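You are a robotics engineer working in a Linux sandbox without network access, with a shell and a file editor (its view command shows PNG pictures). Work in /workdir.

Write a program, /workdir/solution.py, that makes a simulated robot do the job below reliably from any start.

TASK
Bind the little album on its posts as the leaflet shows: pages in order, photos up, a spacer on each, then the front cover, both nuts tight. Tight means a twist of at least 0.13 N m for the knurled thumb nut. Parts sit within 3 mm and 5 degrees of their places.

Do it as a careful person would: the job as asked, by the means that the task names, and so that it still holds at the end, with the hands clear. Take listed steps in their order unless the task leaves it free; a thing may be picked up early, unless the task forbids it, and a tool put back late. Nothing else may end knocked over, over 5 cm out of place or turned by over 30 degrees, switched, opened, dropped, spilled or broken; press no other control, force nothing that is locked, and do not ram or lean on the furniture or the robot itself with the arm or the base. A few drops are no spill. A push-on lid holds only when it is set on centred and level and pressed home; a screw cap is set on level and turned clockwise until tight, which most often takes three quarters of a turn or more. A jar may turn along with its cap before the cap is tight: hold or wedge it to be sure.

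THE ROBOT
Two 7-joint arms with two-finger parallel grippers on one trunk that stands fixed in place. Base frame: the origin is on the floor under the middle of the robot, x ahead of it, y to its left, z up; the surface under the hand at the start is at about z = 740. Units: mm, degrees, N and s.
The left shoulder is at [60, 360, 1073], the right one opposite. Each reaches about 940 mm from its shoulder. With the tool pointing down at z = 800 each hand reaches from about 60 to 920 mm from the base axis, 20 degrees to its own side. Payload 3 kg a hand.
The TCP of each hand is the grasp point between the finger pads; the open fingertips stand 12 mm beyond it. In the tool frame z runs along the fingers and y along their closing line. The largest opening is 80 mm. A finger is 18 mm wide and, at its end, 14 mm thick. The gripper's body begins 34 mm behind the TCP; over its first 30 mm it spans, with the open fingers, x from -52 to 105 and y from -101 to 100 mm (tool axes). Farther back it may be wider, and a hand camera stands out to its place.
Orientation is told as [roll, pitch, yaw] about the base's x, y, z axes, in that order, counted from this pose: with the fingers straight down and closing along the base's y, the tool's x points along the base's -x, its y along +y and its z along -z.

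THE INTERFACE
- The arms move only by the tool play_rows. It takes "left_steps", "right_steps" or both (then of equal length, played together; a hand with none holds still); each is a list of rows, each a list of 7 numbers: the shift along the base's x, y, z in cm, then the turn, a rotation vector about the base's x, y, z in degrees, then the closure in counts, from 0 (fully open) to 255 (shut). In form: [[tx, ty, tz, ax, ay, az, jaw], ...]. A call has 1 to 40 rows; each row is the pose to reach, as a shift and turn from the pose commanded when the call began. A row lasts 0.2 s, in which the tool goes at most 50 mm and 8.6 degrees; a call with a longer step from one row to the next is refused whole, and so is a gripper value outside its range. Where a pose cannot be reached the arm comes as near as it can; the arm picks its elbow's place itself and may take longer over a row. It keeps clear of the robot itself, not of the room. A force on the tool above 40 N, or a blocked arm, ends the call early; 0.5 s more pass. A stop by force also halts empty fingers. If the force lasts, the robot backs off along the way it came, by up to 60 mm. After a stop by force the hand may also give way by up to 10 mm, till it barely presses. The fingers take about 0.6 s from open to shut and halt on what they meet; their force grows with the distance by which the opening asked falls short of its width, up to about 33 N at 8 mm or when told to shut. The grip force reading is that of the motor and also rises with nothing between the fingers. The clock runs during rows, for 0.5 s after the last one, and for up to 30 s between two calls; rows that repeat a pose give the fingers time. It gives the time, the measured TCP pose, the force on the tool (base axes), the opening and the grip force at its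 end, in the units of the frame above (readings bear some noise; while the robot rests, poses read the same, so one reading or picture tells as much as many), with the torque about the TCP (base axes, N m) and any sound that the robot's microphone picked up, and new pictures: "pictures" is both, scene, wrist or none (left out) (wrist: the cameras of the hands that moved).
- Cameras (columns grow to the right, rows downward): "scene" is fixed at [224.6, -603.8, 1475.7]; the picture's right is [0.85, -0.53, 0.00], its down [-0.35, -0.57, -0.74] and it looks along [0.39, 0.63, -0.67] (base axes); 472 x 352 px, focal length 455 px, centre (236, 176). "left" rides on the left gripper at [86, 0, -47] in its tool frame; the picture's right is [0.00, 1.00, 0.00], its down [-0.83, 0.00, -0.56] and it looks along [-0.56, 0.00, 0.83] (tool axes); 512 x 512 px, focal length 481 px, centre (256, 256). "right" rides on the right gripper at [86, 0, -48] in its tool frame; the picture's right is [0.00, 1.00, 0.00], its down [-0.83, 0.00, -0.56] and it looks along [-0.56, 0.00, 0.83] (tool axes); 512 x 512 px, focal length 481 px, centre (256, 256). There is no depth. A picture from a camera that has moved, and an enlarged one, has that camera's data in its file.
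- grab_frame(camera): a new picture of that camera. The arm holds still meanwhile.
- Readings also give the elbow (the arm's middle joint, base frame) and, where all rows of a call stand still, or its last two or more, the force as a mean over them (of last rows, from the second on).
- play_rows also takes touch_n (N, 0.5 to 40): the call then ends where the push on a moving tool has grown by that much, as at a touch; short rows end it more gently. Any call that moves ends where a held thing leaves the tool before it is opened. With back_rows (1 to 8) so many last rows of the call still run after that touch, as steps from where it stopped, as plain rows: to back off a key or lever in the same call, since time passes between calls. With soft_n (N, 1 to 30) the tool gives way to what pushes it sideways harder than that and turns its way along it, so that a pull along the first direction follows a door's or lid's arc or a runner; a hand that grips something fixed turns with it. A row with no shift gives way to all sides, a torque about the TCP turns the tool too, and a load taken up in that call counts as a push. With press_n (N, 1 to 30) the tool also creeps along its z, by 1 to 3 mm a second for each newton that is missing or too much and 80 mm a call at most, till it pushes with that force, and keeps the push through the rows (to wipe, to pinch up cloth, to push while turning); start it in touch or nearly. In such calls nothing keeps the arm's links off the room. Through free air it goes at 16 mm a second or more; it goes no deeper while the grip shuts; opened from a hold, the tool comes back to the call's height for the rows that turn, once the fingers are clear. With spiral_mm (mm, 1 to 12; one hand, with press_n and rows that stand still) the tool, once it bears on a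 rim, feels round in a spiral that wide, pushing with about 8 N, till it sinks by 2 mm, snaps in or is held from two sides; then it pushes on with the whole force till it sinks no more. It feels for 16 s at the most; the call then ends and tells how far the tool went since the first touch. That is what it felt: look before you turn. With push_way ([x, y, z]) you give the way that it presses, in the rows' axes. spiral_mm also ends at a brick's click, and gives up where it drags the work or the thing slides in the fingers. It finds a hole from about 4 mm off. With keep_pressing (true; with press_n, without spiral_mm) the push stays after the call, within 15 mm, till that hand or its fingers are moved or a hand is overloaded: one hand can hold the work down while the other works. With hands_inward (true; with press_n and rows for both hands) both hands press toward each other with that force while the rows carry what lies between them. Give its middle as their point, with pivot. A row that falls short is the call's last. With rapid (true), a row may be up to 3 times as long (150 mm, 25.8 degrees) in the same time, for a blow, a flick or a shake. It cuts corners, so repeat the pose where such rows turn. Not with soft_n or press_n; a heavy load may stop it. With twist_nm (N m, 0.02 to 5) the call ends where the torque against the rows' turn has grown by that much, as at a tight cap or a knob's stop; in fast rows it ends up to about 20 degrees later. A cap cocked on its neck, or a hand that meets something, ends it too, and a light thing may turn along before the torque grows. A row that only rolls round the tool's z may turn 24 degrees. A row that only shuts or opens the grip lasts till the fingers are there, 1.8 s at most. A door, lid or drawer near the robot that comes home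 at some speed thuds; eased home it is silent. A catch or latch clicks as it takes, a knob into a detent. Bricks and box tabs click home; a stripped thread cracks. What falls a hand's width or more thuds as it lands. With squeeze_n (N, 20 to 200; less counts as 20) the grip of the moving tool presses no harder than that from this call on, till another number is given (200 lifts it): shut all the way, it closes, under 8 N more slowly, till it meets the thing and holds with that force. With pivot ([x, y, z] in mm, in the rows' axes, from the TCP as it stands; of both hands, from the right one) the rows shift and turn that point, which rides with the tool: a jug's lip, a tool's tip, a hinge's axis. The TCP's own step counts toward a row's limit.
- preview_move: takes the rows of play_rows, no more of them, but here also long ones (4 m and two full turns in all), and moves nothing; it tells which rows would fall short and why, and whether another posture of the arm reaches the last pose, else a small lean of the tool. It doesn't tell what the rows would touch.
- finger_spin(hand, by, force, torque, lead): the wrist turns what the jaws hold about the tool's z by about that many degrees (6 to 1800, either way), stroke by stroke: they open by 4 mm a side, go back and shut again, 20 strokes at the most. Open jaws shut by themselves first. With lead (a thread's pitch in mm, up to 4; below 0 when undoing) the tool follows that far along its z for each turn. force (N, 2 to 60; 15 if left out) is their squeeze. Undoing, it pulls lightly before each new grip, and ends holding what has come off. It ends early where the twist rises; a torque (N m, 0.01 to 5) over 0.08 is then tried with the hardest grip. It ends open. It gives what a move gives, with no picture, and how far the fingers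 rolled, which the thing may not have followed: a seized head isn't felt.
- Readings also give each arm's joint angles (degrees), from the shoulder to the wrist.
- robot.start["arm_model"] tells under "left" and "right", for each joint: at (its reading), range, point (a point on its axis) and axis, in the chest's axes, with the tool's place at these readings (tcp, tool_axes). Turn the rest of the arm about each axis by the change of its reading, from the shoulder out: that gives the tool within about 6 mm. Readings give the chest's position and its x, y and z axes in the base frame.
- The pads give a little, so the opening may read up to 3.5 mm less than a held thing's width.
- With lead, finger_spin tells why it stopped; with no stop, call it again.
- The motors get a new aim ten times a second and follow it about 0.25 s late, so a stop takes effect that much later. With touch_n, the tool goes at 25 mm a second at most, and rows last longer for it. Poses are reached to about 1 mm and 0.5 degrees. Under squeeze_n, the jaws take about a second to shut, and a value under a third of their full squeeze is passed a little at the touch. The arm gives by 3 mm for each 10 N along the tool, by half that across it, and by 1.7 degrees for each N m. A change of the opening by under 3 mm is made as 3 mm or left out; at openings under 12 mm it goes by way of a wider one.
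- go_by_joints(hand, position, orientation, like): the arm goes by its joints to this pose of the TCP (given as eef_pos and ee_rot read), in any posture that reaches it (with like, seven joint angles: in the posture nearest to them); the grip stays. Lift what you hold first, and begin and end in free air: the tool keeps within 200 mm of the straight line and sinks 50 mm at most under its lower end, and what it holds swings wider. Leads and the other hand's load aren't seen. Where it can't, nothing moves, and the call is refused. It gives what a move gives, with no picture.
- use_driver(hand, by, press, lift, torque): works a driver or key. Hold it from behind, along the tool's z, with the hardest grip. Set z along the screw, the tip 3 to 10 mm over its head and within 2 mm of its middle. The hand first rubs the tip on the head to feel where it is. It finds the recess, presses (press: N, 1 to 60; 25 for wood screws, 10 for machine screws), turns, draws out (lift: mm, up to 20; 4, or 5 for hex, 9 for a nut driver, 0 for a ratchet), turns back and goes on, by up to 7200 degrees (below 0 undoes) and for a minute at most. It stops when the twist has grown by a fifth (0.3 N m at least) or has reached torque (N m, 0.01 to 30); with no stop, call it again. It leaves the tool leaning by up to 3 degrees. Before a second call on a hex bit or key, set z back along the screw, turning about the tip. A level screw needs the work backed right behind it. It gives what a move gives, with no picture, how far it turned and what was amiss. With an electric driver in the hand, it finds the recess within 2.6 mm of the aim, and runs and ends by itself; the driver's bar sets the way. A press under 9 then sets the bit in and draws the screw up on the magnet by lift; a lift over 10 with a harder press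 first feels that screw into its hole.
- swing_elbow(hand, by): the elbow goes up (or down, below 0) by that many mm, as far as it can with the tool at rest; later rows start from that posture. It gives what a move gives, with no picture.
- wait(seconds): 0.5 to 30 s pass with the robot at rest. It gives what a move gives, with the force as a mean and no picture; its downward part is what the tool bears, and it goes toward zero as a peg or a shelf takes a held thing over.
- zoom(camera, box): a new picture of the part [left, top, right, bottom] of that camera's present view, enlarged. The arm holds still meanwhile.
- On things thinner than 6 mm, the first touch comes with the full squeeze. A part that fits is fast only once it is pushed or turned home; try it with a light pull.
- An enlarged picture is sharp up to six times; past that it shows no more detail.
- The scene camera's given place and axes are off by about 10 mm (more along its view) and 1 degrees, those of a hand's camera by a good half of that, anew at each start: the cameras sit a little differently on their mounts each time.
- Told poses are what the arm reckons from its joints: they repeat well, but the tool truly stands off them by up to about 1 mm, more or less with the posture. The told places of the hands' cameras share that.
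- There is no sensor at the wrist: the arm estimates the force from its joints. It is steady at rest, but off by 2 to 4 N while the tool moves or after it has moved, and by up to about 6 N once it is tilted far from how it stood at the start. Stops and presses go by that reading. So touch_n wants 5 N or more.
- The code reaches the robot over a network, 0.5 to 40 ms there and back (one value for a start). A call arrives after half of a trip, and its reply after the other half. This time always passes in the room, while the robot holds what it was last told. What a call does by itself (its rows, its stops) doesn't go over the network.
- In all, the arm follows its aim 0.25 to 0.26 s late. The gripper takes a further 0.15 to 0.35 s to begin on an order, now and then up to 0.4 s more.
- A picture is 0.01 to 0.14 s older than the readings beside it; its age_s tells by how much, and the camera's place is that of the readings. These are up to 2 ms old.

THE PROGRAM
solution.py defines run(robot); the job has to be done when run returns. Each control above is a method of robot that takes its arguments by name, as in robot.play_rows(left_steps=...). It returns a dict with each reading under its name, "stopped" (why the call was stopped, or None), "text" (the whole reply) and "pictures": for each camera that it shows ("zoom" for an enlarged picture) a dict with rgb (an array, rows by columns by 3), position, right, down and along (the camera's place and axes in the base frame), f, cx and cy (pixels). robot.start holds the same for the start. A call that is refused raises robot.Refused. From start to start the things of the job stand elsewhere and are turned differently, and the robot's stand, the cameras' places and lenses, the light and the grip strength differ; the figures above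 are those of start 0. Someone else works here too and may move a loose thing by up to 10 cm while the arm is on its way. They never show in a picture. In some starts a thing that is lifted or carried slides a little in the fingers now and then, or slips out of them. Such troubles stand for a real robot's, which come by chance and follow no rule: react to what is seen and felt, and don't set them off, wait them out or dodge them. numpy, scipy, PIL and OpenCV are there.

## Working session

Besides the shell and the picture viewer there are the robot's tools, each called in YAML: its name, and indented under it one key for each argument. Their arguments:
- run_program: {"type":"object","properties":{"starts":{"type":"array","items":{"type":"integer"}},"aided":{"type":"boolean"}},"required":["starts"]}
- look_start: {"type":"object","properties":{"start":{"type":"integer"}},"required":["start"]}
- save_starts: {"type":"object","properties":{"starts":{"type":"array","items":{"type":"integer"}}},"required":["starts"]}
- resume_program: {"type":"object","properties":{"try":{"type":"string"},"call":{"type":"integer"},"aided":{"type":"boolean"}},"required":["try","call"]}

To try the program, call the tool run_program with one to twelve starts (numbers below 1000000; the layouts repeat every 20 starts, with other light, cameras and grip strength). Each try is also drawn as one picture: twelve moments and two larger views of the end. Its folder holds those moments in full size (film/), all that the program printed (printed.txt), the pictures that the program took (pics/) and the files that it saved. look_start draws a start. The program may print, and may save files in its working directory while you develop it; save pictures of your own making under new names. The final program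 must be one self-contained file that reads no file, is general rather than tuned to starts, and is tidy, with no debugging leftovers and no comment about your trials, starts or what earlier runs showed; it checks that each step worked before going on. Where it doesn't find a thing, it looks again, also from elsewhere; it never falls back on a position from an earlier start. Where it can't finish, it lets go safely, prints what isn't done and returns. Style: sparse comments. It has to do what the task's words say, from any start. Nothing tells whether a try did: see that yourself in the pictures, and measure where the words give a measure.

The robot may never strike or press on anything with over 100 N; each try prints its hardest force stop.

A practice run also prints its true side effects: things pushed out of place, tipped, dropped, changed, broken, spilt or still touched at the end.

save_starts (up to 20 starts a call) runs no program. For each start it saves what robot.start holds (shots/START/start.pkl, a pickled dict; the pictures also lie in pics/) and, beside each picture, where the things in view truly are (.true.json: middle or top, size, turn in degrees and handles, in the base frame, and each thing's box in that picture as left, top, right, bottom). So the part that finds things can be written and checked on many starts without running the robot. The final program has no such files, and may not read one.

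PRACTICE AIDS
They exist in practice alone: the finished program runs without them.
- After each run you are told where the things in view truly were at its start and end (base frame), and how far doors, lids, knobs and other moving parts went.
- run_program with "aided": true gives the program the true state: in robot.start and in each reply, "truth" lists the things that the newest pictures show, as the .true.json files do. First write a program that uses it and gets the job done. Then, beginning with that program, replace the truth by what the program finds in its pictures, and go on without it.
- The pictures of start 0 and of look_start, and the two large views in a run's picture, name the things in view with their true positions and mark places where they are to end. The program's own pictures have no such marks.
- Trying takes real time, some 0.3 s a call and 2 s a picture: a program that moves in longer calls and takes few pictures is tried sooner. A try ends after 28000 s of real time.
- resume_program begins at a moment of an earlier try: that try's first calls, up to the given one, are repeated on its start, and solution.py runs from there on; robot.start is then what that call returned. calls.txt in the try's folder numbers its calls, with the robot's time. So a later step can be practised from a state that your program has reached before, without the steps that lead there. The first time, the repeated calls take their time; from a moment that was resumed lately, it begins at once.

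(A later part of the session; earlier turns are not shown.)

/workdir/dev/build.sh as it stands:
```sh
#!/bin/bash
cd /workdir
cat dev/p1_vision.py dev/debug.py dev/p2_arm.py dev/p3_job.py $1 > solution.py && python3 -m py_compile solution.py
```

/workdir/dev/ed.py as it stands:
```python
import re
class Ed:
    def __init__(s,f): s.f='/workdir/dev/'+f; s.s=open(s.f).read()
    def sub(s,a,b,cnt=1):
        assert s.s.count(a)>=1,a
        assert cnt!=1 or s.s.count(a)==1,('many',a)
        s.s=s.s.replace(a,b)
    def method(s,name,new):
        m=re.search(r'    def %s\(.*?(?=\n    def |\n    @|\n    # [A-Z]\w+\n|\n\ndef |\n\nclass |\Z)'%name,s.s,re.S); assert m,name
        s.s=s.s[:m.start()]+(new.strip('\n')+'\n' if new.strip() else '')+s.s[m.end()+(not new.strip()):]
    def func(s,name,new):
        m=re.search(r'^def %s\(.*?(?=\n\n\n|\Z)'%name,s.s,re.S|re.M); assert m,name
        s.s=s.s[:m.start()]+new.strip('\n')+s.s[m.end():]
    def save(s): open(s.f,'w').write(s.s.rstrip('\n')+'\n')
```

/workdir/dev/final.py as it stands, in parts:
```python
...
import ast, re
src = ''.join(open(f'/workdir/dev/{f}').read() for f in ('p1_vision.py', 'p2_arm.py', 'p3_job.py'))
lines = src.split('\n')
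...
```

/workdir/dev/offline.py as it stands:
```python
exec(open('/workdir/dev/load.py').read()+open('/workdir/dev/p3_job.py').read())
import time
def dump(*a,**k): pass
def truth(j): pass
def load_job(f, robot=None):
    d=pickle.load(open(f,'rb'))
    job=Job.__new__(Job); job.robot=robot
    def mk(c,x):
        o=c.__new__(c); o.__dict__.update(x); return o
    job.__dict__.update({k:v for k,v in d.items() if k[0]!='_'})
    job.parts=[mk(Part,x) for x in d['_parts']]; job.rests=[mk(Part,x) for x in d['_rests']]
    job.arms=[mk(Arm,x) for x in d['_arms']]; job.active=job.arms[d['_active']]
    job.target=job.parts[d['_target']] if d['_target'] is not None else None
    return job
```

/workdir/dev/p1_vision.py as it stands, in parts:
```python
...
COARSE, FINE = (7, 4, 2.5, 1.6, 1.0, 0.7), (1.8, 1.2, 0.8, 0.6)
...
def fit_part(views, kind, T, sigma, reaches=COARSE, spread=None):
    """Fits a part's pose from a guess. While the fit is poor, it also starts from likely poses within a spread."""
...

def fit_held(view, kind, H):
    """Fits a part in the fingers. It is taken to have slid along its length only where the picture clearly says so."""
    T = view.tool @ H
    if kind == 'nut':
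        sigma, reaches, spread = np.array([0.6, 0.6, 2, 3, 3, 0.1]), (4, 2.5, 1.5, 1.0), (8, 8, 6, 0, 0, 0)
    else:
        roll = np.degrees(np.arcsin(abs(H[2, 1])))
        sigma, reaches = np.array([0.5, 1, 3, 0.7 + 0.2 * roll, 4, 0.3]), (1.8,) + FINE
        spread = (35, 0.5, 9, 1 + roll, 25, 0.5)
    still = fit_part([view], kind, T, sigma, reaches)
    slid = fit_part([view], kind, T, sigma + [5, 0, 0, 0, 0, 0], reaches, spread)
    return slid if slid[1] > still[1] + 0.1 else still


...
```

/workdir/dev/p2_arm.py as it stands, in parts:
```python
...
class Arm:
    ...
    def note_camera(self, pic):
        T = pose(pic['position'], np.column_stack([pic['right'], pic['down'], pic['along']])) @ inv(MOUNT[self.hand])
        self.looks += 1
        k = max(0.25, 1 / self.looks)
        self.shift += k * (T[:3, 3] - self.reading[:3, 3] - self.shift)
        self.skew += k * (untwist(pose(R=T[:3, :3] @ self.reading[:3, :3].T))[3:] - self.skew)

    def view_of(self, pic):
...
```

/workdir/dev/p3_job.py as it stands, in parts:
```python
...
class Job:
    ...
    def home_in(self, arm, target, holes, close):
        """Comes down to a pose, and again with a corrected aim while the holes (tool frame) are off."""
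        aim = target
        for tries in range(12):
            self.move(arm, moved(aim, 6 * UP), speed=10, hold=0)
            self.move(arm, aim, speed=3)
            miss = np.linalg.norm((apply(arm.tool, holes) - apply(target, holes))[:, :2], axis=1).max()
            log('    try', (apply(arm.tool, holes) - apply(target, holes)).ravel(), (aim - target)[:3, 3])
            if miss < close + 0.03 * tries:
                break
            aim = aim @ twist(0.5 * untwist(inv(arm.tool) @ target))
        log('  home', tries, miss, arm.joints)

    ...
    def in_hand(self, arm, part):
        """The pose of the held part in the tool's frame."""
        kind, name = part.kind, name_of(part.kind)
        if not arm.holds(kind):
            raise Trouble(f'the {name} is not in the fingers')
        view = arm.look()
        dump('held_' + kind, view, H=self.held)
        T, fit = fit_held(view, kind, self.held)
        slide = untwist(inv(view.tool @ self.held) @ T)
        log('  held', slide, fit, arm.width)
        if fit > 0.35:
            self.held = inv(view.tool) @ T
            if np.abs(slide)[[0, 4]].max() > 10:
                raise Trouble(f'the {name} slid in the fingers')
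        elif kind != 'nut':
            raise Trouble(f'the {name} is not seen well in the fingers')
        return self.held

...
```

```bash
cd /workdir; cp dev/p1_vision.py dev/p1_v8.py; cp dev/p2_arm.py dev/p2_v8.py; cp dev/p3_job.py dev/p3_v8.py
python3 - <<'E'
import sys; sys.path.insert(0,'dev')
from ed import Ed
e=Ed('p1_vision.py')
e.func('fit_held','''
def fit_held(view, kind, H):
    """Fits a part in the fingers. It is taken to have slid along its length only where the picture clearly says so."""
    T = view.tool @ H
    if kind == 'nut':
        return fit_part([view], kind, T, (0.6, 0.6, 2, 3, 3, 0.1), (4, 2.5, 1.5, 1.0))
    roll = np.degrees(np.arcsin(abs(H[2, 1])))
    sigma, reaches = np.array([0.5, 1, 3, 0.7 + 0.2 * roll, 4, 0.3]), (1.8,) + FINE
    still = fit_part([view], kind, T, sigma, reaches)
    slid = fit_part([view], kind, T, sigma + [5, 0, 0, 0, 0, 0], reaches, (35, 0.5, 9, 1 + roll, 25, 0.5))
    return slid if slid[1] > still[1] + 0.1 else still
''')
e.save()
e=Ed('p2_arm.py')
e.method('look','''
    def look(self):
        pic = self.robot.grab_frame(camera=self.hand)['pictures'][self.hand]
        self.note_camera(pic)
        return self.view_of(pic)
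''')
e.save()
e=Ed('p3_job.py')
e.sub("            if miss < close + 0.03 * tries:\n","            if miss < close + 0.03 * tries or aim[2, 3] < target[2, 3] - 1.5:\n")
e.sub("""            if np.abs(slide)[[0, 4]].max() > 10:
""","""            if np.linalg.norm(slide[:3]) > 2.5 if kind == 'nut' else np.abs(slide)[[0, 4]].max() > 10:
""")
e.save()
E
sed -n 60,80p dev/p2_arm.py; grep -n "dump('held_nut\|held " runs/035_start56/log.txt | tail -8; cat dev/smoke.py | head -70
```

```text
        self.skew += k * (untwist(pose(R=T[:3, :3] @ self.reading[:3, :3].T))[3:] - self.skew)

    def view_of(self, pic):
        tool = self.tool
        w = self.width / 2
        boxes = [[(x, s * y, z) for x in (-a, a) for y in ys for z in zs] for s in (-1, 1)
                 for a, ys, zs in ((10.5, (w - 2.5, w + 16), (-12, TIPS + 1)), (13, (w + 1, w + 32), (-34, -8)))]
        view = View(pic, self.fix, self.grey, [apply(tool, b) for b in boxes])
        view.tool = view.told @ inv(MOUNT[self.hand])
        return view

    def look(self):
        pic = self.robot.grab_frame(camera=self.hand)['pictures'][self.hand]
        self.note_camera(pic)
        return self.view_of(pic)

    def posture(self, T):
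        """How far the wrist is from the shoulder, and the last joint's angle, for a tool pose."""
        z = T[:3, 2]
        flange = T[:3, 3] - 207 * z - self.shoulder
        wrist = flange
138:[75]  held [-0.    0.    0.12 -0.02 -0.17  0.05] 0.91 16.7
145:[79]  held [ 0.    0.06  0.11  0.16 -0.04 -0.09] 0.76 56.8
146:[80]  held [-0.05 -0.04 -2.02  0.37  0.19  0.41] 0.93 56.6
149:[81]  held [ 0.02  0.01 -0.1  -0.22 -0.1   0.1 ] 0.88 56.6
158:[86]  held [ 0.13 -0.15 -0.03  0.1   0.29  0.  ] 1.0 16.9
159:[87]  held [ 0.16  0.08 -2.   -0.31  1.29 -0.  ] 1.0 16.9
192:[93]  held [ 0.08 -0.15  0.05  0.37  0.42 -0.  ] 1.0 16.0
193:[94]  held [ 0.18 -0.03 -0.19 -0.51  0.75  0.  ] 1.0 16.0
exec(open('/workdir/dev/offline.py').read())
import glob
def mock(job):
    def play(self, path, **o):
        path = list(path); self.paths = getattr(self, 'paths', []) + [path]
        prev = self.aim
        for T in path:
            d = untwist(inv(prev) @ T)
            assert np.linalg.norm(d[:3]) < 50 and (np.linalg.norm(d[3:]) < 8.6 or o.get('rapid')), d
            prev = T
        self.aim = path[-1]; self.reading = moved(path[-1], -self.shift); self.reply = {'stopped': None, 't': 0, 'text': ''}
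    Arm.play = play
    Arm.unwind = lambda self: None
    Job.in_hand = lambda self, arm, part: self.held
for st in ('1004', '1013', '1016', '1014'):
    f = sorted(glob.glob(f'runs/024_start{st}/state_*'), key=lambda s: float(s.split('_')[-1][:-4]))[0]
    job = load_job(f); job.futile = []; mock(job)
    job.parts = [p for p in job.parts if p is not job.target]
    for part in list(job.parts):
        if part.kind not in ('spacer', 'cover', 'green'): continue
        c, arm, G = job.plan(part)
        if arm is None: print(st, part.kind, 'no direct'); continue
        arm.aim = moved(part.grasp(G), 12 * UP); job.held = inv(G); arm.paths = []; T0 = part.T
        job.thread(arm, part); part.T = T0
        P = np.array([apply(inv(arm.album), (T @ inv(G))[:3, 3]) for T in arm.paths[0]])
        print(st, part.kind, arm.hand, len(P), P[::max(1, len(P) // 7)].round().astype(int).tolist())
job = load_job(sorted(glob.glob('runs/024_start1005/state_*'))[-1]); job.futile = []
for _ in range(4):
    T = job.target.T; job.shove(job.target); job.target.T = T
```

```bash
cd /workdir; python3 - <<'E'
import sys; sys.path.insert(0,'dev')
from ed import Ed
e=Ed('p3_job.py')
e.sub("""            if np.linalg.norm(slide[:3]) > 2.5 if kind == 'nut' else np.abs(slide)[[0, 4]].max() > 10:
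""","""            if np.abs(slide)[[0, 4]].max() > 10:
""")
e.save()
E
bash dev/build.sh; timeout 550 python3 dev/smoke.py 2>&1 | tail -8 | cut -c1-200; python3 dev/final.py; cp solution.py dev/final_b.py
```

```text
shove spacer right -19.7 1 [ 790.28 -185.17  769.42] [ 781.95 -172.7   769.74] 15.0
  shoved [ 781.95 -172.7   769.74] None
shove spacer right -68.052 1 [ 790.28 -185.17  769.42] [ 781.95 -172.7   769.74] 15.0
  shoved [ 781.95 -172.7   769.74] None
shove spacer right -106.419 1 [ 790.28 -185.17  769.42] [ 781.95 -172.7   769.74] 15.0
  shoved [ 781.95 -172.7   769.74] None
shove spacer right -102.754 1 [ 790.28 -185.17  769.42] [ 781.95 -172.7   769.74] 15.0
  shoved [ 781.95 -172.7   769.74] None
1876 lines; over 125 columns: []
```

run_program:
  starts: [65,66,67,68,69,70,71,72,73,74,75,76]

```text
start 65: the program ran to its end; ended at 923 s after 598 calls; force stops 0; side effects: none; picture: runs/036_start65/film.png
truly, at the start (base frame, mm): red album page middle [695.0, -280.0, 767.0], turned -90.0 degrees; spacer strip middle [755.0, 255.0, 766.0], turned 0.0 degrees; yellow album page middle [585.0, 140.0, 767.0], turned -90.0 degrees; spacer strip middle [755.0, 310.0, 766.0], turned 0.0 degrees; green album page middle [805.0, 140.0, 767.0], turned -90.0 degrees; spacer strip middle [755.0, -395.0, 766.0], turned 0.0 degrees; teal album page middle [585.0, -280.0, 767.0], turned -90.0 degrees; spacer strip middle [755.0, -450.0, 766.0], turned 0.0 degrees; pink album page middle [695.0, 140.0, 767.0], turned -90.0 degrees; spacer strip middle [565.0, -70.0, 766.0], turned -90.0 degrees; front cover middle [805.0, -280.0, 766.0], turned -90.0 degrees; knurled thumb nut middle [630.0, -35.0, 759.0], turned -90.0 degrees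; knurled thumb nut middle [627.0, -124.0, 759.0], turned 14.0 degrees; grey project board middle [695.0, -70.0, 755.0], turned -90.0 degrees; back cover middle [735.0, -70.0, 792.0], turned -90.0 degrees; red twine middle [812.0, 412.0, 745.0]
truly, at the end (base frame, mm): red album page middle [735.0, -71.0, 773.0], turned -91.0 degrees; spacer strip middle [755.0, -71.0, 796.0], turned -91.0 degrees; yellow album page middle [735.0, -70.0, 780.0], turned -91.0 degrees; spacer strip middle [755.0, -71.0, 803.0], turned -91.0 degrees; green album page middle [735.0, -70.0, 787.0], turned -91.0 degrees; teal album page middle [735.0, -71.0, 794.0], turned -91.0 degrees; pink album page middle [735.0, -71.0, 801.0], turned -91.0 degrees; front cover middle [735.0, -70.0, 806.0], turned -91.0 degrees; knurled thumb nut middle [755.0, -120.0, 814.0], turned -138.0 degrees; knurled thumb nut middle [755.0, -20.0, 814.0], turned -22.0 degrees; back cover middle [735.0, -70.0, 792.0], turned -90.0 degrees; grey project board middle [695.0, -70.0, 755.0], turned -90.0 degrees
Trying again: the right arm stopped: stopped in row 7 (right hand): the held thing left the tool; the commanded pose is now the measured one.
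The album is bound; the nuts hold against 0.20 and 0.21 N m.

start 66: the program ran to its end; ended at 2047 s after 1479 calls; force stops 1, the hardest at 55 N; side effects: none; picture: runs/036_start66/film.png
truly, at the start (base frame, mm): red album page middle [745.0, -230.0, 767.0], turned -90.0 degrees; spacer strip middle [805.0, 305.0, 766.0], turned 0.0 degrees; yellow album page middle [635.0, 190.0, 767.0], turned -90.0 degrees; spacer strip middle [805.0, 360.0, 766.0], turned 0.0 degrees; green album page middle [855.0, 190.0, 767.0], turned -90.0 degrees; spacer strip middle [805.0, -345.0, 766.0], turned 0.0 degrees; teal album page middle [635.0, -230.0, 767.0], turned -90.0 degrees; spacer strip middle [805.0, -400.0, 766.0], turned 0.0 degrees; pink album page middle [745.0, 190.0, 767.0], turned -90.0 degrees; spacer strip middle [615.0, -20.0, 766.0], turned -90.0 degrees; front cover middle [855.0, -230.0, 766.0], turned -90.0 degrees; knurled thumb nut middle [680.0, 15.0, 759.0], turned -90.0 degrees; knurled thumb nut middle [680.0, -55.0, 759.0], turned -90.0 degrees; red twine middle [862.0, 462.0, 745.0]; grey project board middle [745.0, -20.0, 755.0], turned -90.0 degrees; back cover middle [785.0, -20.0, 792.0], turned -90.0 degrees
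truly, at the end (base frame, mm): red album page middle [771.0, -52.0, 776.0], turned 138.0 degrees; spacer strip middle [754.0, -67.0, 795.0], turned 138.0 degrees; yellow album page middle [770.0, -52.0, 783.0], turned 138.0 degrees; spacer strip middle [753.0, -66.0, 802.0], turned 138.0 degrees; green album page middle [769.0, -52.0, 789.0], turned 138.0 degrees; spacer strip middle [757.0, -67.0, 782.0], turned -42.0 degrees; teal album page middle [768.0, -51.0, 796.0], turned 138.0 degrees; spacer strip middle [755.0, -67.0, 788.0], turned -42.0 degrees; pink album page middle [767.0, -51.0, 803.0], turned 138.0 degrees; spacer strip middle [758.0, -66.0, 775.0], turned 138.0 degrees; front cover middle [765.0, -51.0, 808.0], turned 138.0 degrees; knurled thumb nut middle [787.0, -100.0, 820.0], turned -44.0 degrees; knurled thumb nut middle [714.0, -33.0, 806.0], turned -113.0 degrees
Trying again: the nut is not in the fingers.
Trying again: the nut slid in the fingers.
Trying again: the nut is not in the fingers.
Trying again: the nut is not where it was.
Trying again: the nut is not on its post.
Trying again: the nut is not in the fingers.
Trying again: the nut is not in the fingers.
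Trying again: the nut is not in the fingers.
Trying again: the nut is not where it was.
Trying again: the nut is not where it was.
Not done: the nut could not be put on. Still to go on: nut.

start 67: the program ran to its end; ended at 1335 s after 786 calls; force stops 0; side effects: none; picture: runs/036_start67/film.png
truly, at the start (base frame, mm): red album page middle [745.0, -280.0, 767.0], turned -90.0 degrees; spacer strip middle [805.0, 255.0, 766.0], turned 0.0 degrees; yellow album page middle [635.0, 140.0, 767.0], turned -90.0 degrees; spacer strip middle [805.0, 310.0, 766.0], turned 0.0 degrees; green album page middle [855.0, 140.0, 767.0], turned -90.0 degrees; spacer strip middle [805.0, -395.0, 766.0], turned 0.0 degrees; teal album page middle [635.0, -280.0, 767.0], turned -90.0 degrees; spacer strip middle [805.0, -450.0, 766.0], turned 0.0 degrees; pink album page middle [745.0, 140.0, 767.0], turned -90.0 degrees; spacer strip middle [615.0, -70.0, 766.0], turned -90.0 degrees; front cover middle [855.0, -280.0, 766.0], turned -90.0 degrees; knurled thumb nut middle [680.0, -35.0, 759.0], turned -90.0 degrees; knurled thumb nut middle [679.0, -95.0, 759.0], turned -105.0 degrees; back cover middle [785.0, -70.0, 792.0], turned -90.0 degrees; grey project board middle [745.0, -70.0, 755.0], turned -90.0 degrees
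truly, at the end (base frame, mm): red album page middle [786.0, -70.0, 773.0], turned -90.0 degrees; yellow album page middle [785.0, -70.0, 780.0], turned -90.0 degrees; spacer strip middle [805.0, -70.0, 803.0], turned -90.0 degrees; green album page middle [785.0, -70.0, 787.0], turned -90.0 degrees; teal album page middle [785.0, -70.0, 794.0], turned -90.0 degrees; pink album page middle [784.0, -70.0, 801.0], turned -90.0 degrees; front cover middle [785.0, -70.0, 806.0], turned -90.0 degrees; knurled thumb nut middle [805.0, -20.0, 814.0], turned -168.0 degrees; knurled thumb nut middle [805.0, -120.0, 814.0], turned -165.0 degrees; back cover middle [785.0, -70.0, 792.0], turned -90.0 degrees; grey project board middle [745.0, -70.0, 755.0], turned -90.0 degrees
Trying again: the left arm stopped: stopped in row 9 (left hand): the held thing left the tool; the commanded pose is now the measured one.
Trying again: the left arm stopped: stopped in row 11 (left hand): the held thing left the tool; the commanded pose is now the measured one.
Trying again: the spacer is not where it was.
The album is bound; the nuts hold against 0.20 and 0.21 N m.

start 68: the program ran to its end; ended at 1066 s after 727 calls; force stops 0; side effects: none; picture: runs/036_start68/film.png
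truly, at the start (base frame, mm): red album page middle [695.0, -280.0, 767.0], turned -90.0 degrees; spacer strip middle [755.0, 255.0, 766.0], turned 0.0 degrees; yellow album page middle [585.0, 140.0, 767.0], turned -90.0 degrees; spacer strip middle [755.0, 310.0, 766.0], turned 0.0 degrees; green album page middle [805.0, 140.0, 767.0], turned -90.0 degrees; spacer strip middle [755.0, -395.0, 766.0], turned 0.0 degrees; teal album page middle [585.0, -280.0, 767.0], turned -90.0 degrees; spacer strip middle [755.0, -450.0, 766.0], turned 0.0 degrees; pink album page middle [695.0, 140.0, 767.0], turned -90.0 degrees; spacer strip middle [565.0, -70.0, 766.0], turned -90.0 degrees; front cover middle [805.0, -280.0, 766.0], turned -90.0 degrees; knurled thumb nut middle [617.0, -29.0, 759.0], turned -117.0 degrees; knurled thumb nut middle [630.0, -105.0, 759.0], turned -90.0 degrees; back cover middle [735.0, -70.0, 792.0], turned -90.0 degrees; grey project board middle [695.0, -70.0, 755.0], turned -90.0 degrees
truly, at the end (base frame, mm): red album page middle [735.0, -69.0, 773.0], turned -90.0 degrees; yellow album page middle [735.0, -70.0, 780.0], turned -90.0 degrees; spacer strip middle [755.0, -70.0, 803.0], turned -90.0 degrees; green album page middle [735.0, -69.0, 787.0], turned -90.0 degrees; teal album page middle [734.0, -70.0, 794.0], turned -90.0 degrees; pink album page middle [734.0, -69.0, 801.0], turned -90.0 degrees; front cover middle [734.0, -69.0, 806.0], turned -90.0 degrees; knurled thumb nut middle [755.0, -19.0, 814.0], turned -167.0 degrees; knurled thumb nut middle [755.0, -119.0, 814.0], turned -152.0 degrees; back cover middle [735.0, -69.0, 792.0], turned -90.0 degrees; grey project board middle [695.0, -70.0, 755.0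], turned -90.0 degrees
Trying again: the spacer slid in the fingers.
Trying again: the pink page slid in the fingers.
The album is bound; the nuts hold against 0.20 and 0.20 N m.

start 69: the program ran to its end; ended at 1015 s after 657 calls; force stops 0; side effects: none; picture: runs/036_start69/film.png
truly, at the start (base frame, mm): red album page middle [545.0, -330.0, 767.0], turned -90.0 degrees; spacer strip middle [605.0, 205.0, 766.0], turned 0.0 degrees; yellow album page middle [435.0, 90.0, 767.0], turned -90.0 degrees; spacer strip middle [605.0, 260.0, 766.0], turned 0.0 degrees; green album page middle [655.0, 90.0, 767.0], turned -90.0 degrees; spacer strip middle [605.0, -445.0, 766.0], turned 0.0 degrees; teal album page middle [435.0, -330.0, 767.0], turned -90.0 degrees; spacer strip middle [605.0, -500.0, 766.0], turned 0.0 degrees; pink album page middle [545.0, 90.0, 767.0], turned -90.0 degrees; spacer strip middle [415.0, -120.0, 766.0], turned -90.0 degrees; front cover middle [655.0, -330.0, 766.0], turned -90.0 degrees; knurled thumb nut middle [480.0, -85.0, 759.0], turned -90.0 degrees; knurled thumb nut middle [473.0, -145.0, 759.0], turned -72.0 degrees; back cover middle [585.0, -120.0, 792.0], turned -90.0 degrees; grey project board middle [545.0, -120.0, 755.0], turned -90.0 degrees; red twine middle [662.0, 362.0, 745.0]
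truly, at the end (base frame, mm): red album page middle [584.0, -120.0, 773.0], turned -90.0 degrees; yellow album page middle [585.0, -120.0, 780.0], turned -91.0 degrees; spacer strip middle [605.0, -121.0, 803.0], turned -91.0 degrees; green album page middle [585.0, -120.0, 787.0], turned -90.0 degrees; teal album page middle [585.0, -119.0, 794.0], turned -91.0 degrees; pink album page middle [585.0, -120.0, 801.0], turned -91.0 degrees; front cover middle [585.0, -120.0, 806.0], turned -91.0 degrees; knurled thumb nut middle [605.0, -170.0, 814.0], turned -114.0 degrees; knurled thumb nut middle [605.0, -70.0, 814.0], turned -129.0 degrees; red twine middle [662.0, 362.0, 745.0]; back cover middle [585.0, -120.0, 792.0], turned -90.0 degrees; grey project board middle [545.0, -120.0, 755.0], turned -90.0 degrees
The album is bound; the nuts hold against 0.17 and 0.24 N m.

start 70: the program ran to its end; ended at 955 s after 603 calls; force stops 0; side effects: none; picture: runs/036_start70/film.png
truly, at the start (base frame, mm): red album page middle [645.0, -330.0, 767.0], turned -90.0 degrees; spacer strip middle [705.0, 205.0, 766.0], turned 0.0 degrees; yellow album page middle [535.0, 90.0, 767.0], turned -90.0 degrees; spacer strip middle [705.0, 260.0, 766.0], turned 0.0 degrees; green album page middle [755.0, 90.0, 767.0], turned -90.0 degrees; spacer strip middle [705.0, -445.0, 766.0], turned 0.0 degrees; teal album page middle [535.0, -330.0, 767.0], turned -90.0 degrees; spacer strip middle [705.0, -500.0, 766.0], turned 0.0 degrees; pink album page middle [645.0, 90.0, 767.0], turned -90.0 degrees; spacer strip middle [515.0, -120.0, 766.0], turned -90.0 degrees; front cover middle [755.0, -330.0, 766.0], turned -90.0 degrees; knurled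 thumb nut middle [598.0, -91.0, 759.0], turned 132.0 degrees; knurled thumb nut middle [580.0, -155.0, 759.0], turned -90.0 degrees; grey project board middle [645.0, -120.0, 755.0], turned -90.0 degrees; back cover middle [685.0, -120.0, 792.0], turned -90.0 degrees; red twine middle [762.0, 362.0, 745.0]
truly, at the end (base frame, mm): red album page middle [685.0, -120.0, 773.0], turned -90.0 degrees; spacer strip middle [705.0, -120.0, 796.0], turned -90.0 degrees; yellow album page middle [686.0, -120.0, 780.0], turned -90.0 degrees; spacer strip middle [705.0, -121.0, 803.0], turned -90.0 degrees; green album page middle [685.0, -120.0, 787.0], turned -91.0 degrees; spacer strip middle [705.0, -120.0, 782.0], turned 90.0 degrees; teal album page middle [685.0, -120.0, 794.0], turned -90.0 degrees; spacer strip middle [705.0, -120.0, 789.0], turned 89.0 degrees; pink album page middle [685.0, -120.0, 801.0], turned -90.0 degrees; spacer strip middle [706.0, -120.0, 775.0], turned -90.0 degrees; front cover middle [685.0, -120.0, 806.0], turned -90.0 degrees; knurled thumb nut middle [705.0, -170.0, 814.0], turned 94.0 degrees; knurled thumb nut middle [705.0, -70.0, 814.0], turned -166.0 degrees; back cover middle [685.0, -120.0, 792.0], turned -90.0 degrees; grey project board middle [645.0, -120.0, 755.0], turned -90.0 degrees
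The album is bound; the nuts hold against 0.20 and 0.28 N m.

start 71: the program ran to its end; ended at 937 s after 580 calls; force stops 0; side effects: none; picture: runs/036_start71/film.png
truly, at the start (base frame, mm): red album page middle [695.0, -230.0, 767.0], turned -90.0 degrees; spacer strip middle [755.0, 305.0, 766.0], turned 0.0 degrees; yellow album page middle [585.0, 190.0, 767.0], turned -90.0 degrees; spacer strip middle [755.0, 360.0, 766.0], turned 0.0 degrees; green album page middle [805.0, 190.0, 767.0], turned -90.0 degrees; spacer strip middle [755.0, -345.0, 766.0], turned 0.0 degrees; teal album page middle [585.0, -230.0, 767.0], turned -90.0 degrees; spacer strip middle [755.0, -400.0, 766.0], turned 0.0 degrees; pink album page middle [695.0, 190.0, 767.0], turned -90.0 degrees; spacer strip middle [565.0, -20.0, 766.0], turned -90.0 degrees; front cover middle [805.0, -230.0, 766.0], turned -90.0 degrees; knurled thumb nut middle [614.0, 22.0, 759.0], turned -89.0 degrees; knurled thumb nut middle [630.0, -55.0, 759.0], turned -90.0 degrees; back cover middle [735.0, -20.0, 792.0], turned -90.0 degrees; grey project board middle [695.0, -20.0, 755.0], turned -90.0 degrees; red twine middle [812.0, 462.0, 745.0]
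truly, at the end (base frame, mm): red album page middle [735.0, -20.0, 773.0], turned -91.0 degrees; yellow album page middle [734.0, -19.0, 780.0], turned -91.0 degrees; green album page middle [735.0, -20.0, 787.0], turned -90.0 degrees; teal album page middle [735.0, -20.0, 794.0], turned -91.0 degrees; pink album page middle [735.0, -20.0, 801.0], turned -91.0 degrees; front cover middle [735.0, -20.0, 806.0], turned -91.0 degrees; knurled thumb nut middle [755.0, 30.0, 814.0], turned 131.0 degrees; knurled thumb nut middle [755.0, -70.0, 814.0], turned -161.0 degrees; back cover middle [735.0, -20.0, 792.0], turned -90.0 degrees; grey project board middle [695.0, -20.0, 755.0], turned -90.0 degrees
The album is bound; the nuts hold against 0.25 and 0.25 N m.

start 72: the program ran to its end; ended at 1352 s after 1016 calls; force stops 0; side effects: none; picture: runs/036_start72/film.png
truly, at the start (base frame, mm): red album page middle [645.0, -380.0, 767.0], turned -90.0 degrees; spacer strip middle [705.0, 155.0, 766.0], turned 0.0 degrees; yellow album page middle [535.0, 40.0, 767.0], turned -90.0 degrees; spacer strip middle [705.0, 210.0, 766.0], turned 0.0 degrees; green album page middle [755.0, 40.0, 767.0], turned -90.0 degrees; spacer strip middle [705.0, -495.0, 766.0], turned 0.0 degrees; teal album page middle [535.0, -380.0, 767.0], turned -90.0 degrees; spacer strip middle [705.0, -550.0, 766.0], turned 0.0 degrees; pink album page middle [645.0, 40.0, 767.0], turned -90.0 degrees; spacer strip middle [515.0, -170.0, 766.0], turned -90.0 degrees; front cover middle [755.0, -380.0, 766.0], turned -90.0 degrees; knurled thumb nut middle [580.0, -135.0, 759.0], turned -90.0 degrees; knurled thumb nut middle [596.0, -194.0, 759.0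], turned 65.0 degrees; grey project board middle [645.0, -170.0, 755.0], turned -90.0 degrees; back cover middle [685.0, -170.0, 792.0], turned -90.0 degrees
truly, at the end (base frame, mm): red album page middle [685.0, -169.0, 773.0], turned -90.0 degrees; spacer strip middle [705.0, -170.0, 796.0], turned 90.0 degrees; yellow album page middle [685.0, -169.0, 780.0], turned -90.0 degrees; spacer strip middle [705.0, -169.0, 803.0], turned -90.0 degrees; green album page middle [685.0, -169.0, 787.0], turned -90.0 degrees; teal album page middle [685.0, -169.0, 794.0], turned -90.0 degrees; pink album page middle [684.0, -169.0, 801.0], turned -90.0 degrees; front cover middle [685.0, -170.0, 807.0], turned -90.0 degrees; knurled thumb nut middle [705.0, -120.0, 814.0], turned -108.0 degrees; knurled thumb nut middle [705.0, -220.0, 814.0], turned 47.0 degrees; back cover middle [685.0, -169.0, 792.0], turned -90.0 degrees; grey project board middle [645.0, -170.0, 755.0], turned -90.0 degrees
Trying again: the spacer slid in the fingers.
The album is bound; the nuts hold against 0.18 and 0.16 N m.

start 73: the program ran to its end; ended at 1069 s after 714 calls; force stops 0; side effects: none; picture: runs/036_start73/film.png
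truly, at the start (base frame, mm): red album page middle [595.0, -230.0, 767.0], turned -90.0 degrees; spacer strip middle [655.0, 305.0, 766.0], turned 0.0 degrees; yellow album page middle [485.0, 190.0, 767.0], turned -90.0 degrees; spacer strip middle [655.0, 360.0, 766.0], turned 0.0 degrees; green album page middle [705.0, 190.0, 767.0], turned -90.0 degrees; spacer strip middle [655.0, -345.0, 766.0], turned 0.0 degrees; teal album page middle [485.0, -230.0, 767.0], turned -90.0 degrees; spacer strip middle [655.0, -400.0, 766.0], turned 0.0 degrees; pink album page middle [595.0, 190.0, 767.0], turned -90.0 degrees; spacer strip middle [465.0, -20.0, 766.0], turned -90.0 degrees; front cover middle [705.0, -230.0, 766.0], turned -90.0 degrees; knurled thumb nut middle [530.0, 15.0, 759.0], turned -90.0 degrees; knurled thumb nut middle [527.0, -38.0, 759.0], turned -170.0 degrees; back cover middle [635.0, -20.0, 792.0], turned -90.0 degrees; grey project board middle [595.0, -20.0, 755.0], turned -90.0 degrees; red twine middle [712.0, 462.0, 745.0]
truly, at the end (base frame, mm): red album page middle [635.0, -20.0, 773.0], turned -91.0 degrees; spacer strip middle [655.0, -19.0, 796.0], turned -91.0 degrees; yellow album page middle [635.0, -20.0, 780.0], turned -91.0 degrees; spacer strip middle [655.0, -19.0, 803.0], turned -91.0 degrees; green album page middle [635.0, -20.0, 787.0], turned -90.0 degrees; spacer strip middle [655.0, -20.0, 782.0], turned 89.0 degrees; teal album page middle [635.0, -20.0, 794.0], turned -91.0 degrees; spacer strip middle [656.0, -20.0, 789.0], turned 90.0 degrees; pink album page middle [635.0, -20.0, 801.0], turned -91.0 degrees; spacer strip middle [655.0, -20.0, 775.0], turned -91.0 degrees; front cover middle [635.0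, -20.0, 807.0], turned -90.0 degrees; knurled thumb nut middle [655.0, 30.0, 814.0], turned 174.0 degrees; knurled thumb nut middle [655.0, -70.0, 814.0], turned 144.0 degrees; back cover middle [635.0, -19.0, 792.0], turned -90.0 degrees; grey project board middle [595.0, -20.0, 755.0], turned -90.0 degrees; red twine middle [712.0, 462.0, 745.0]
The album is bound; the nuts hold against 0.23 and 0.16 N m.

start 74: the program ran to its end; ended at 1169 s after 849 calls; force stops 0; side effects: none; picture: runs/036_start74/film.png
truly, at the start (base frame, mm): red album page middle [695.0, -180.0, 767.0], turned -90.0 degrees; spacer strip middle [755.0, 355.0, 766.0], turned 0.0 degrees; yellow album page middle [585.0, 240.0, 767.0], turned -90.0 degrees; spacer strip middle [755.0, 410.0, 766.0], turned 0.0 degrees; green album page middle [805.0, 240.0, 767.0], turned -90.0 degrees; spacer strip middle [755.0, -295.0, 766.0], turned 0.0 degrees; teal album page middle [585.0, -180.0, 767.0], turned -90.0 degrees; spacer strip middle [755.0, -350.0, 766.0], turned 0.0 degrees; pink album page middle [695.0, 240.0, 767.0], turned -90.0 degrees; spacer strip middle [565.0, 30.0, 766.0], turned -90.0 degrees; front cover middle [805.0, -180.0, 766.0], turned -90.0 degrees; knurled thumb nut middle [630.0, 65.0, 759.0], turned -90.0 degrees; knurled thumb nut middle [644.0, -6.0, 759.0], turned 46.0 degrees; back cover middle [735.0, 30.0, 792.0], turned -90.0 degrees
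truly, at the end (base frame, mm): red album page middle [735.0, 29.0, 773.0], turned -90.0 degrees; yellow album page middle [735.0, 29.0, 780.0], turned -90.0 degrees; green album page middle [735.0, 30.0, 787.0], turned -90.0 degrees; teal album page middle [735.0, 30.0, 794.0], turned -90.0 degrees; pink album page middle [735.0, 29.0, 801.0], turned -90.0 degrees; front cover middle [735.0, 30.0, 807.0], turned -90.0 degrees; knurled thumb nut middle [755.0, 80.0, 814.0], turned -178.0 degrees; knurled thumb nut middle [755.0, -20.0, 814.0], turned 45.0 degrees; back cover middle [735.0, 30.0, 792.0], turned -90.0 degrees; grey project board middle [695.0, 30.0, 755.0], turned -90.0 degrees
The album is bound; the nuts hold against 0.28 and 0.21 N m.

start 75: the program ran to its end; ended at 918 s after 579 calls; force stops 0; side effects: none; picture: runs/036_start75/film.png
truly, at the start (base frame, mm): red album page middle [695.0, -230.0, 767.0], turned -90.0 degrees; spacer strip middle [755.0, 305.0, 766.0], turned 0.0 degrees; yellow album page middle [585.0, 190.0, 767.0], turned -90.0 degrees; spacer strip middle [755.0, 360.0, 766.0], turned 0.0 degrees; green album page middle [805.0, 190.0, 767.0], turned -90.0 degrees; spacer strip middle [755.0, -345.0, 766.0], turned 0.0 degrees; teal album page middle [585.0, -230.0, 767.0], turned -90.0 degrees; spacer strip middle [755.0, -400.0, 766.0], turned 0.0 degrees; pink album page middle [695.0, 190.0, 767.0], turned -90.0 degrees; spacer strip middle [565.0, -20.0, 766.0], turned -90.0 degrees; front cover middle [805.0, -230.0, 766.0], turned -90.0 degrees; knurled thumb nut middle [630.0, 15.0, 759.0], turned -90.0 degrees; knurled thumb nut middle [616.0, -61.0, 759.0], turned 178.0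 degrees; back cover middle [735.0, -20.0, 792.0], turned -90.0 degrees; grey project board middle [695.0, -20.0, 755.0], turned -90.0 degrees; red twine middle [812.0, 462.0, 745.0]
truly, at the end (base frame, mm): red album page middle [735.0, -20.0, 773.0], turned -90.0 degrees; yellow album page middle [736.0, -19.0, 780.0], turned -90.0 degrees; green album page middle [736.0, -20.0, 787.0], turned -90.0 degrees; teal album page middle [735.0, -19.0, 794.0], turned -90.0 degrees; pink album page middle [735.0, -19.0, 801.0], turned -90.0 degrees; front cover middle [735.0, -19.0, 806.0], turned -90.0 degrees; knurled thumb nut middle [755.0, 30.0, 814.0], turned 130.0 degrees; knurled thumb nut middle [755.0, -70.0, 814.0], turned 98.0 degrees; back cover middle [735.0, -20.0, 792.0], turned -90.0 degrees; grey project board middle [695.0, -20.0, 755.0], turned -90.0 degrees
The album is bound; the nuts hold against 0.26 and 0.30 N m.

start 76: the program ran to its end; ended at 973 s after 650 calls; force stops 0; side effects: none; picture: runs/036_start76/film.png
truly, at the start (base frame, mm): red album page middle [545.0, -280.0, 767.0], turned -90.0 degrees; spacer strip middle [605.0, 255.0, 766.0], turned 0.0 degrees; yellow album page middle [435.0, 140.0, 767.0], turned -90.0 degrees; spacer strip middle [605.0, 310.0, 766.0], turned 0.0 degrees; green album page middle [655.0, 140.0, 767.0], turned -90.0 degrees; spacer strip middle [605.0, -395.0, 766.0], turned 0.0 degrees; teal album page middle [435.0, -280.0, 767.0], turned -90.0 degrees; spacer strip middle [605.0, -450.0, 766.0], turned 0.0 degrees; pink album page middle [545.0, 140.0, 767.0], turned -90.0 degrees; spacer strip middle [415.0, -70.0, 766.0], turned -90.0 degrees; front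 cover middle [655.0, -280.0, 766.0], turned -90.0 degrees; knurled thumb nut middle [461.0, -20.0, 759.0], turned 21.0 degrees; knurled thumb nut middle [480.0, -105.0, 759.0], turned -90.0 degrees; back cover middle [585.0, -70.0, 792.0], turned -90.0 degrees; grey project board middle [545.0, -70.0, 755.0], turned -90.0 degrees; red twine middle [662.0, 412.0, 745.0]
truly, at the end (base frame, mm): red album page middle [585.0, -70.0, 773.0], turned -90.0 degrees; yellow album page middle [585.0, -70.0, 780.0], turned -90.0 degrees; spacer strip middle [605.0, -70.0, 803.0], turned -91.0 degrees; green album page middle [585.0, -70.0, 787.0], turned -90.0 degrees; teal album page middle [584.0, -69.0, 794.0], turned -90.0 degrees; pink album page middle [585.0, -70.0, 801.0], turned -91.0 degrees; front cover middle [585.0, -70.0, 806.0], turned -90.0 degrees; knurled thumb nut middle [605.0, -20.0, 814.0], turned -42.0 degrees; knurled thumb nut middle [605.0, -120.0, 814.0], turned -156.0 degrees; red twine middle [662.0, 412.0, 745.0]; back cover middle [585.0, -70.0, 792.0], turned -90.0 degrees; grey project board middle [545.0, -70.0, 755.0], turned -90.0 degrees
The album is bound; the nuts hold against 0.28 and 0.19 N m.
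```

View /workdir/runs/036_start66/film.png

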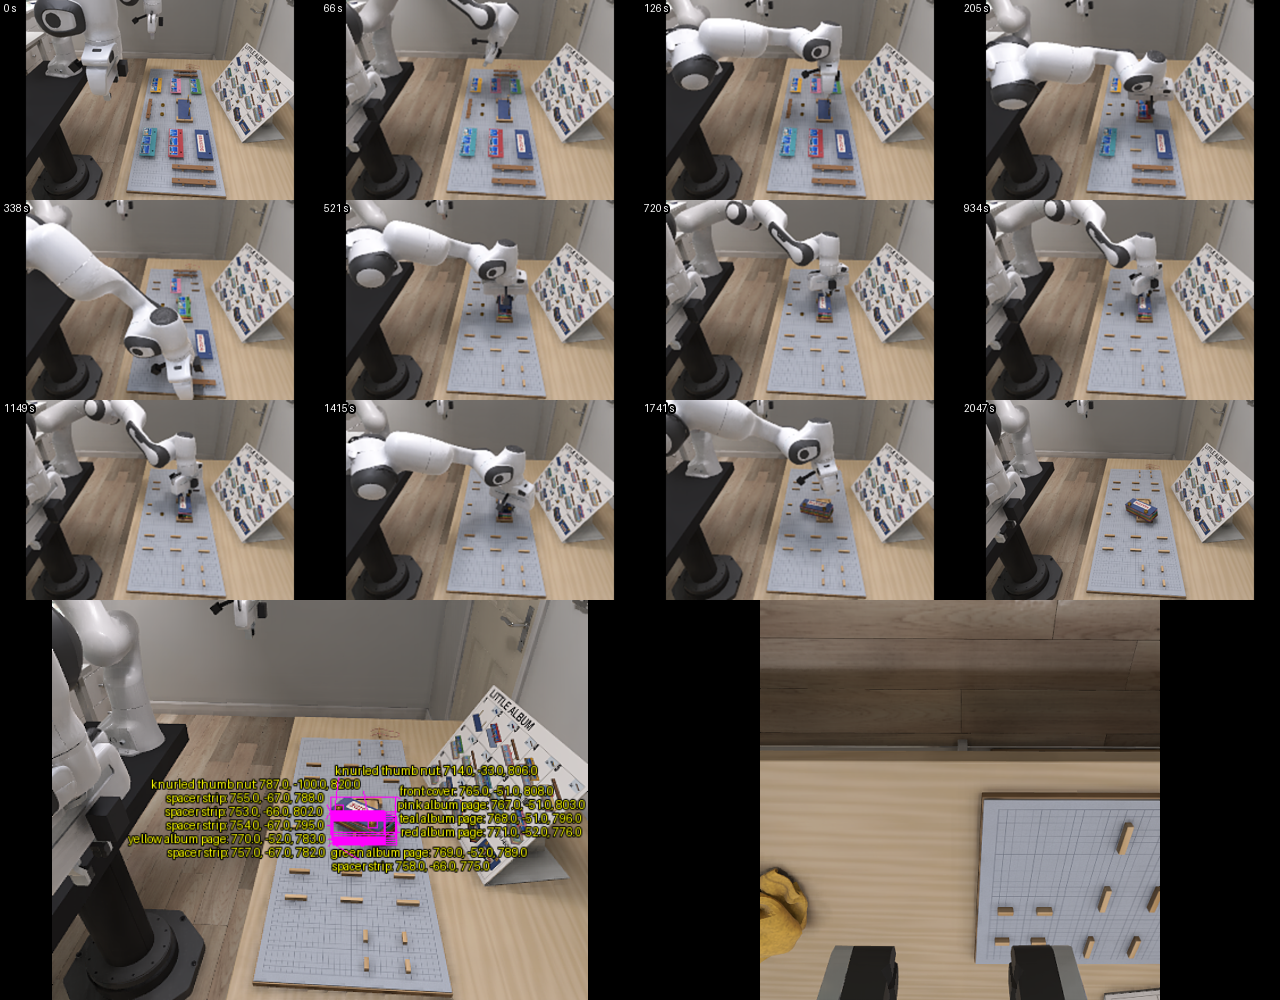

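```bash
cd /workdir; ls runs/036_start66 | head; ls runs/036_start66/pics | wc -l; wc -l runs/036_start66/calls.txt; head -3 runs/036_start66/calls.txt | cut -c1-400; grep -n -i "stop" runs/036_start66/calls.txt | cut -c1-200 | tail -20; cat dev/mont.py
```

```text
calls.txt
film
film.png
pics
printed.txt
solution.py
370
1479 runs/036_start66/calls.txt
1 2.4 s play_rows
2 4.5 s play_rows
3 4.5 s grab_frame
import sys, cv2, numpy as np
# usage: mont.py cols dir n1 n2 ...
import glob
cols=int(sys.argv[1]); ims=[]
for n in sys.argv[3:]:
    f=n if '/' in n else sorted(glob.glob(f'{sys.argv[2]}/pics/{int(n):03d}_*.png'))[0]
    im=cv2.resize(cv2.imread(f),(384,384),interpolation=cv2.INTER_AREA); cv2.putText(im,f.split('/')[-3][4:]+' '+f.split('/')[-1],(4,14),0,.5,(0,255,255)); ims.append(im)
while len(ims)%cols: ims.append(0*ims[0])
cv2.imwrite('/tmp/m.png',np.vstack([np.hstack(ims[i:i+cols]) for i in range(0,len(ims),cols)]))
```

```bash
cd /workdir; python3 - <<'E'
import glob,json,re
calls=[l.split() for l in open('runs/036_start66/calls.txt')]
g=[(int(c[0]),float(c[1])) for c in calls if c[3]=='grab_frame']
fs=sorted(glob.glob('runs/036_start66/pics/*.png'))
print(len(g),len(fs),fs[:5])
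fs=[f for f in fs if not f.split('/')[-1].startswith('000')]
for (n,t),f in zip(g,fs):
    if t>505:
        d=json.load(open(f[:-4]+'.json')) 
        p=d.get('position') or d.get('camera',{}).get('position')
        print(n,t,f.split('/')[-1],[round(x) for x in p] if p else list(d)[:8])
E
```

```text
182 185 ['runs/036_start66/pics/000_left.png', 'runs/036_start66/pics/000_right.png', 'runs/036_start66/pics/000_scene.png', 'runs/036_start66/pics/003_left.png', 'runs/036_start66/pics/007_right.png']
306 506.3 1457_right.png [697, -126, 863]
309 511.2 145_right.png [634, 88, 817]
312 519.4 1460_right.png [742, -136, 883]
318 525.5 1467_right.png [719, -48, 900]
321 529.2 1469_right.png [724, -108, 901]
324 539.3 1480_right.png [661, -67, 1031]
326 540.6 1483_right.png [732, 58, 1031]
329 544.7 1485_right.png [733, -194, 1031]
332 549.5 1487_right.png [687, -125, 962]
341 561.1 1489_right.png [692, -124, 883]
383 663.1 1492_right.png [691, -124, 863]
417 742.6 1495_right.png [743, -134, 887]
439 792.4 149_right.png [784, -122, 885]
836 1167.1 1502_right.png [720, -48, 902]
838 1168.3 1504_right.png [725, -108, 901]
841 1172.0 1515_right.png [659, -66, 1031]
844 1176.8 1517_right.png [730, 60, 1031]
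851 1187.5 1519_right.png [732, -192, 1031]
889 1271.9 1521_right.png [692, -126, 963]
907 1310.0 1523_right.png [697, -124, 883]
1233 1616.9 1526_right.png [641, -100, 1031]
1235 1619.9 1528_right.png [713, 26, 1031]
1237 1624.5 1530_right.png [714, -226, 1031]
1239 1632.9 1533_left.png [581, 250, 1194]
1241 1634.1 1535_left.png [581, -20, 1194]
1244 1638.4 1539_right.png [580, -289, 1194]
1247 1642.2 1541_right.png [691, -125, 963]
1254 1655.5 1543_right.png [697, -123, 884]
1256 1658.5 155_right.png [784, -122, 864]
1258 1662.9 159_right.png [784, -122, 914]
1260 1670.0 162_right.png [685, -346, 886]
1262 1671.2 164_right.png [690, -345, 809]
1265 1675.1 167_right.png [690, -345, 789]
1268 1678.7 172_right.png [804, -136, 858]
1275 1688.5 178_right.png [805, -136, 836]
1286 1709.5 182_right.png [805, -136, 893]
1288 1712.5 187_left.png [850, 299, 916]
1290 1717.1 189_left.png [851, 291, 838]
1293 1728.3 192_left.png [850, 291, 818]
1295 1730.9 196_left.png [780, 82, 885]
1298 1737.7 204_left.png [779, 82, 864]
1300 1740.8 207_left.png [779, 82, 884]
1302 1742.3 214_left.png [780, 82, 865]
1305 1745.9 218_left.png [780, 82, 922]
1307 1748.9 221_right.png [686, -400, 883]
1309 1753.3 224_right.png [691, -399, 808]
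1311 1759.7 227_right.png [691, -400, 789]
1313 1761.1 231_right.png [805, -135, 856]
1316 1765.4 240_right.png [805, -135, 836]
1319 1769.2 244_right.png [806, -135, 900]
1326 1779.4 246_right.png [634, -336, 916]
1328 1781.9 248_right.png [635, -331, 836]
1331 1785.3 251_right.png [635, -331, 816]
1333 1788.3 255_right.png [784, -121, 883]
1335 1792.9 259_right.png [784, -121, 862]
1337 1800.2 263_right.png [784, -121, 927]
1339 1801.7 267_left.png [683, 303, 888]
1342 1805.9 269_left.png [690, 303, 808]
1345 1809.4 272_left.png [690, 303, 790]
1352 1816.1 276_left.png [802, 95, 858]
1361 1829.0 291_left.png [802, 95, 836]
1374 1855.1 295_left.png [802, 96, 907]
1376 1858.1 297_left.png [745, 318, 903]
1378 1862.7 300_left.png [745, 310, 827]
1381 1873.0 303_left.png [745, 311, 807]
1383 1875.7 306_left.png [784, 101, 875]
1386 1882.5 312_left.png [784, 102, 853]
1388 1885.6 316_left.png [784, 102, 926]
1390 1886.9 319_left.png [686, 358, 900]
1393 1891.1 321_left.png [693, 357, 819]
1396 1894.9 324_left.png [693, 357, 799]
1403 1905.5 328_left.png [801, 93, 867]
1405 1907.9 336_left.png [802, 93, 849]
1416 1929.4 340_left.png [802, 93, 923]
1418 1932.4 343_right.png [853, -327, 906]
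1420 1937.0 345_right.png [853, -321, 828]
1422 1944.4 348_right.png [853, -321, 808]
1424 1945.9 351_right.png [782, -111, 876]
1427 1950.2 358_right.png [783, -111, 858]
1430 1954.0 361_right.png [783, -110, 934]
1437 1964.8 364_left.png [585, 40, 903]
1439 1967.3 366_left.png [590, 39, 823]
1450 1989.2 369_left.png [590, 39, 804]
1452 1992.2 373_left.png [738, 96, 882]
1454 1996.8 382_left.png [773, 119, 892]
1456 2003.6 427_left.png [772, 119, 889]
1458 2005.1 463_left.png [772, 118, 886]
1461 2008.8 486_left.png [771, 119, 886]
1463 2011.8 891_right.png [584, -80, 902]
1465 2016.2 893_right.png [590, -79, 823]
1468 2027.6 896_right.png [591, -78, 803]
1470 2030.2 899_right.png [740, -135, 881]
1473 2037.1 906_right.png [720, -48, 902]
1475 2040.3 945_right.png [719, -47, 898]
1477 2041.8 964_right.png [719, -47, 896]
```

```bash
cd /workdir; cat > dev/piclist.py <<'E'
import glob,json,sys
d0=sys.argv[1]; t0=float(sys.argv[2]); t1=float(sys.argv[3]) if len(sys.argv)>3 else 1e9
calls=[l.split() for l in open(d0+'/calls.txt')]
g=[(int(c[0]),float(c[1])) for c in calls if c[3]=='grab_frame']
fs=sorted(glob.glob(d0+'/pics/*.png'),key=lambda f:int(f.split('/')[-1].split('_')[0]))
fs=[f for f in fs if not f.split('/')[-1].startswith('000')]
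out=[]
for (n,t),f in zip(g,fs):
    if t0<t<t1:
        d=json.load(open(f[:-4]+'.json')) 
        p=d.get('position')
        out.append(f"c{n} {t:.0f}s {f.split('/')[-1][:-4]} {[round(x) for x in p]}")
print('; '.join(out))
E
python3 dev/piclist.py runs/036_start66 515 1800; cat runs/036_start66/printed.txt | head -3
```

```text
c312 519s 351_right [782, -111, 876]; c318 526s 358_right [783, -111, 858]; c321 529s 361_right [783, -110, 934]; c324 539s 364_left [585, 40, 903]; c326 541s 366_left [590, 39, 823]; c329 545s 369_left [590, 39, 804]; c332 550s 373_left [738, 96, 882]; c341 561s 382_left [773, 119, 892]; c383 663s 427_left [772, 119, 889]; c417 743s 463_left [772, 118, 886]; c439 792s 486_left [771, 119, 886]; c836 1167s 891_right [584, -80, 902]; c838 1168s 893_right [590, -79, 823]; c841 1172s 896_right [591, -78, 803]; c844 1177s 899_right [740, -135, 881]; c851 1188s 906_right [720, -48, 902]; c889 1272s 945_right [719, -47, 898]; c907 1310s 964_right [719, -47, 896]; c1233 1617s 1294_right [663, -75, 1031]; c1235 1620s 1296_right [736, 50, 1031]; c1237 1624s 1298_right [734, -202, 1031]; c1239 1633s 1300_right [735, -96, 940]; c1241 1634s 1302_right [740, -96, 862]; c1244 1638s 1305_right [740, -95, 843]; c1247 1642s 1308_right [743, -147, 868]; c1254 1656s 1316_right [564, -68, 1030]; c1256 1658s 1318_right [637, 59, 1029]; c1258 1663s 1320_right [636, -193, 1030]; c1260 1670s 1322_right [702, -163, 959]; c1262 1671s 1324_right [708, -161, 879]; c1265 1675s 1327_right [707, -161, 860]; c1268 1679s 1330_right [741, -135, 879]; c1275 1688s 1337_right [720, -48, 900]; c1286 1710s 1348_right [659, -70, 1032]; c1288 1712s 1350_right [731, 56, 1031]; c1290 1717s 1352_right [732, -197, 1030]; c1293 1728s 1355_left [581, 250, 1194]; c1295 1731s 1357_left [581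, -20, 1194]; c1298 1738s 1360_right [580, -289, 1195]; c1300 1741s 1363_right [686, -104, 960]; c1302 1742s 1365_right [691, -103, 880]; c1305 1746s 1368_right [635, -79, 1031]; c1307 1749s 1370_right [708, 48, 1031]; c1309 1753s 1372_right [708, -205, 1031]; c1311 1760s 1374_right [686, -104, 959]; c1313 1761s 1376_right [691, -103, 881]; c1316 1765s 1379_right [691, -103, 861]; c1319 1769s 1382_right [741, -135, 884]; c1326 1779s 1389_right [720, -48, 898]; c1328 1782s 1391_right [725, -108, 899]; c1331 1785s 1394_right [659, -70, 1031]; c1333 1788s 1396_right [731, 55, 1030]; c1335 1793s 1398_right [732, -197, 1030]
Trying again: the nut is not in the fingers.
Trying again: the nut slid in the fingers.
Trying again: the nut is not in the fingers.
```

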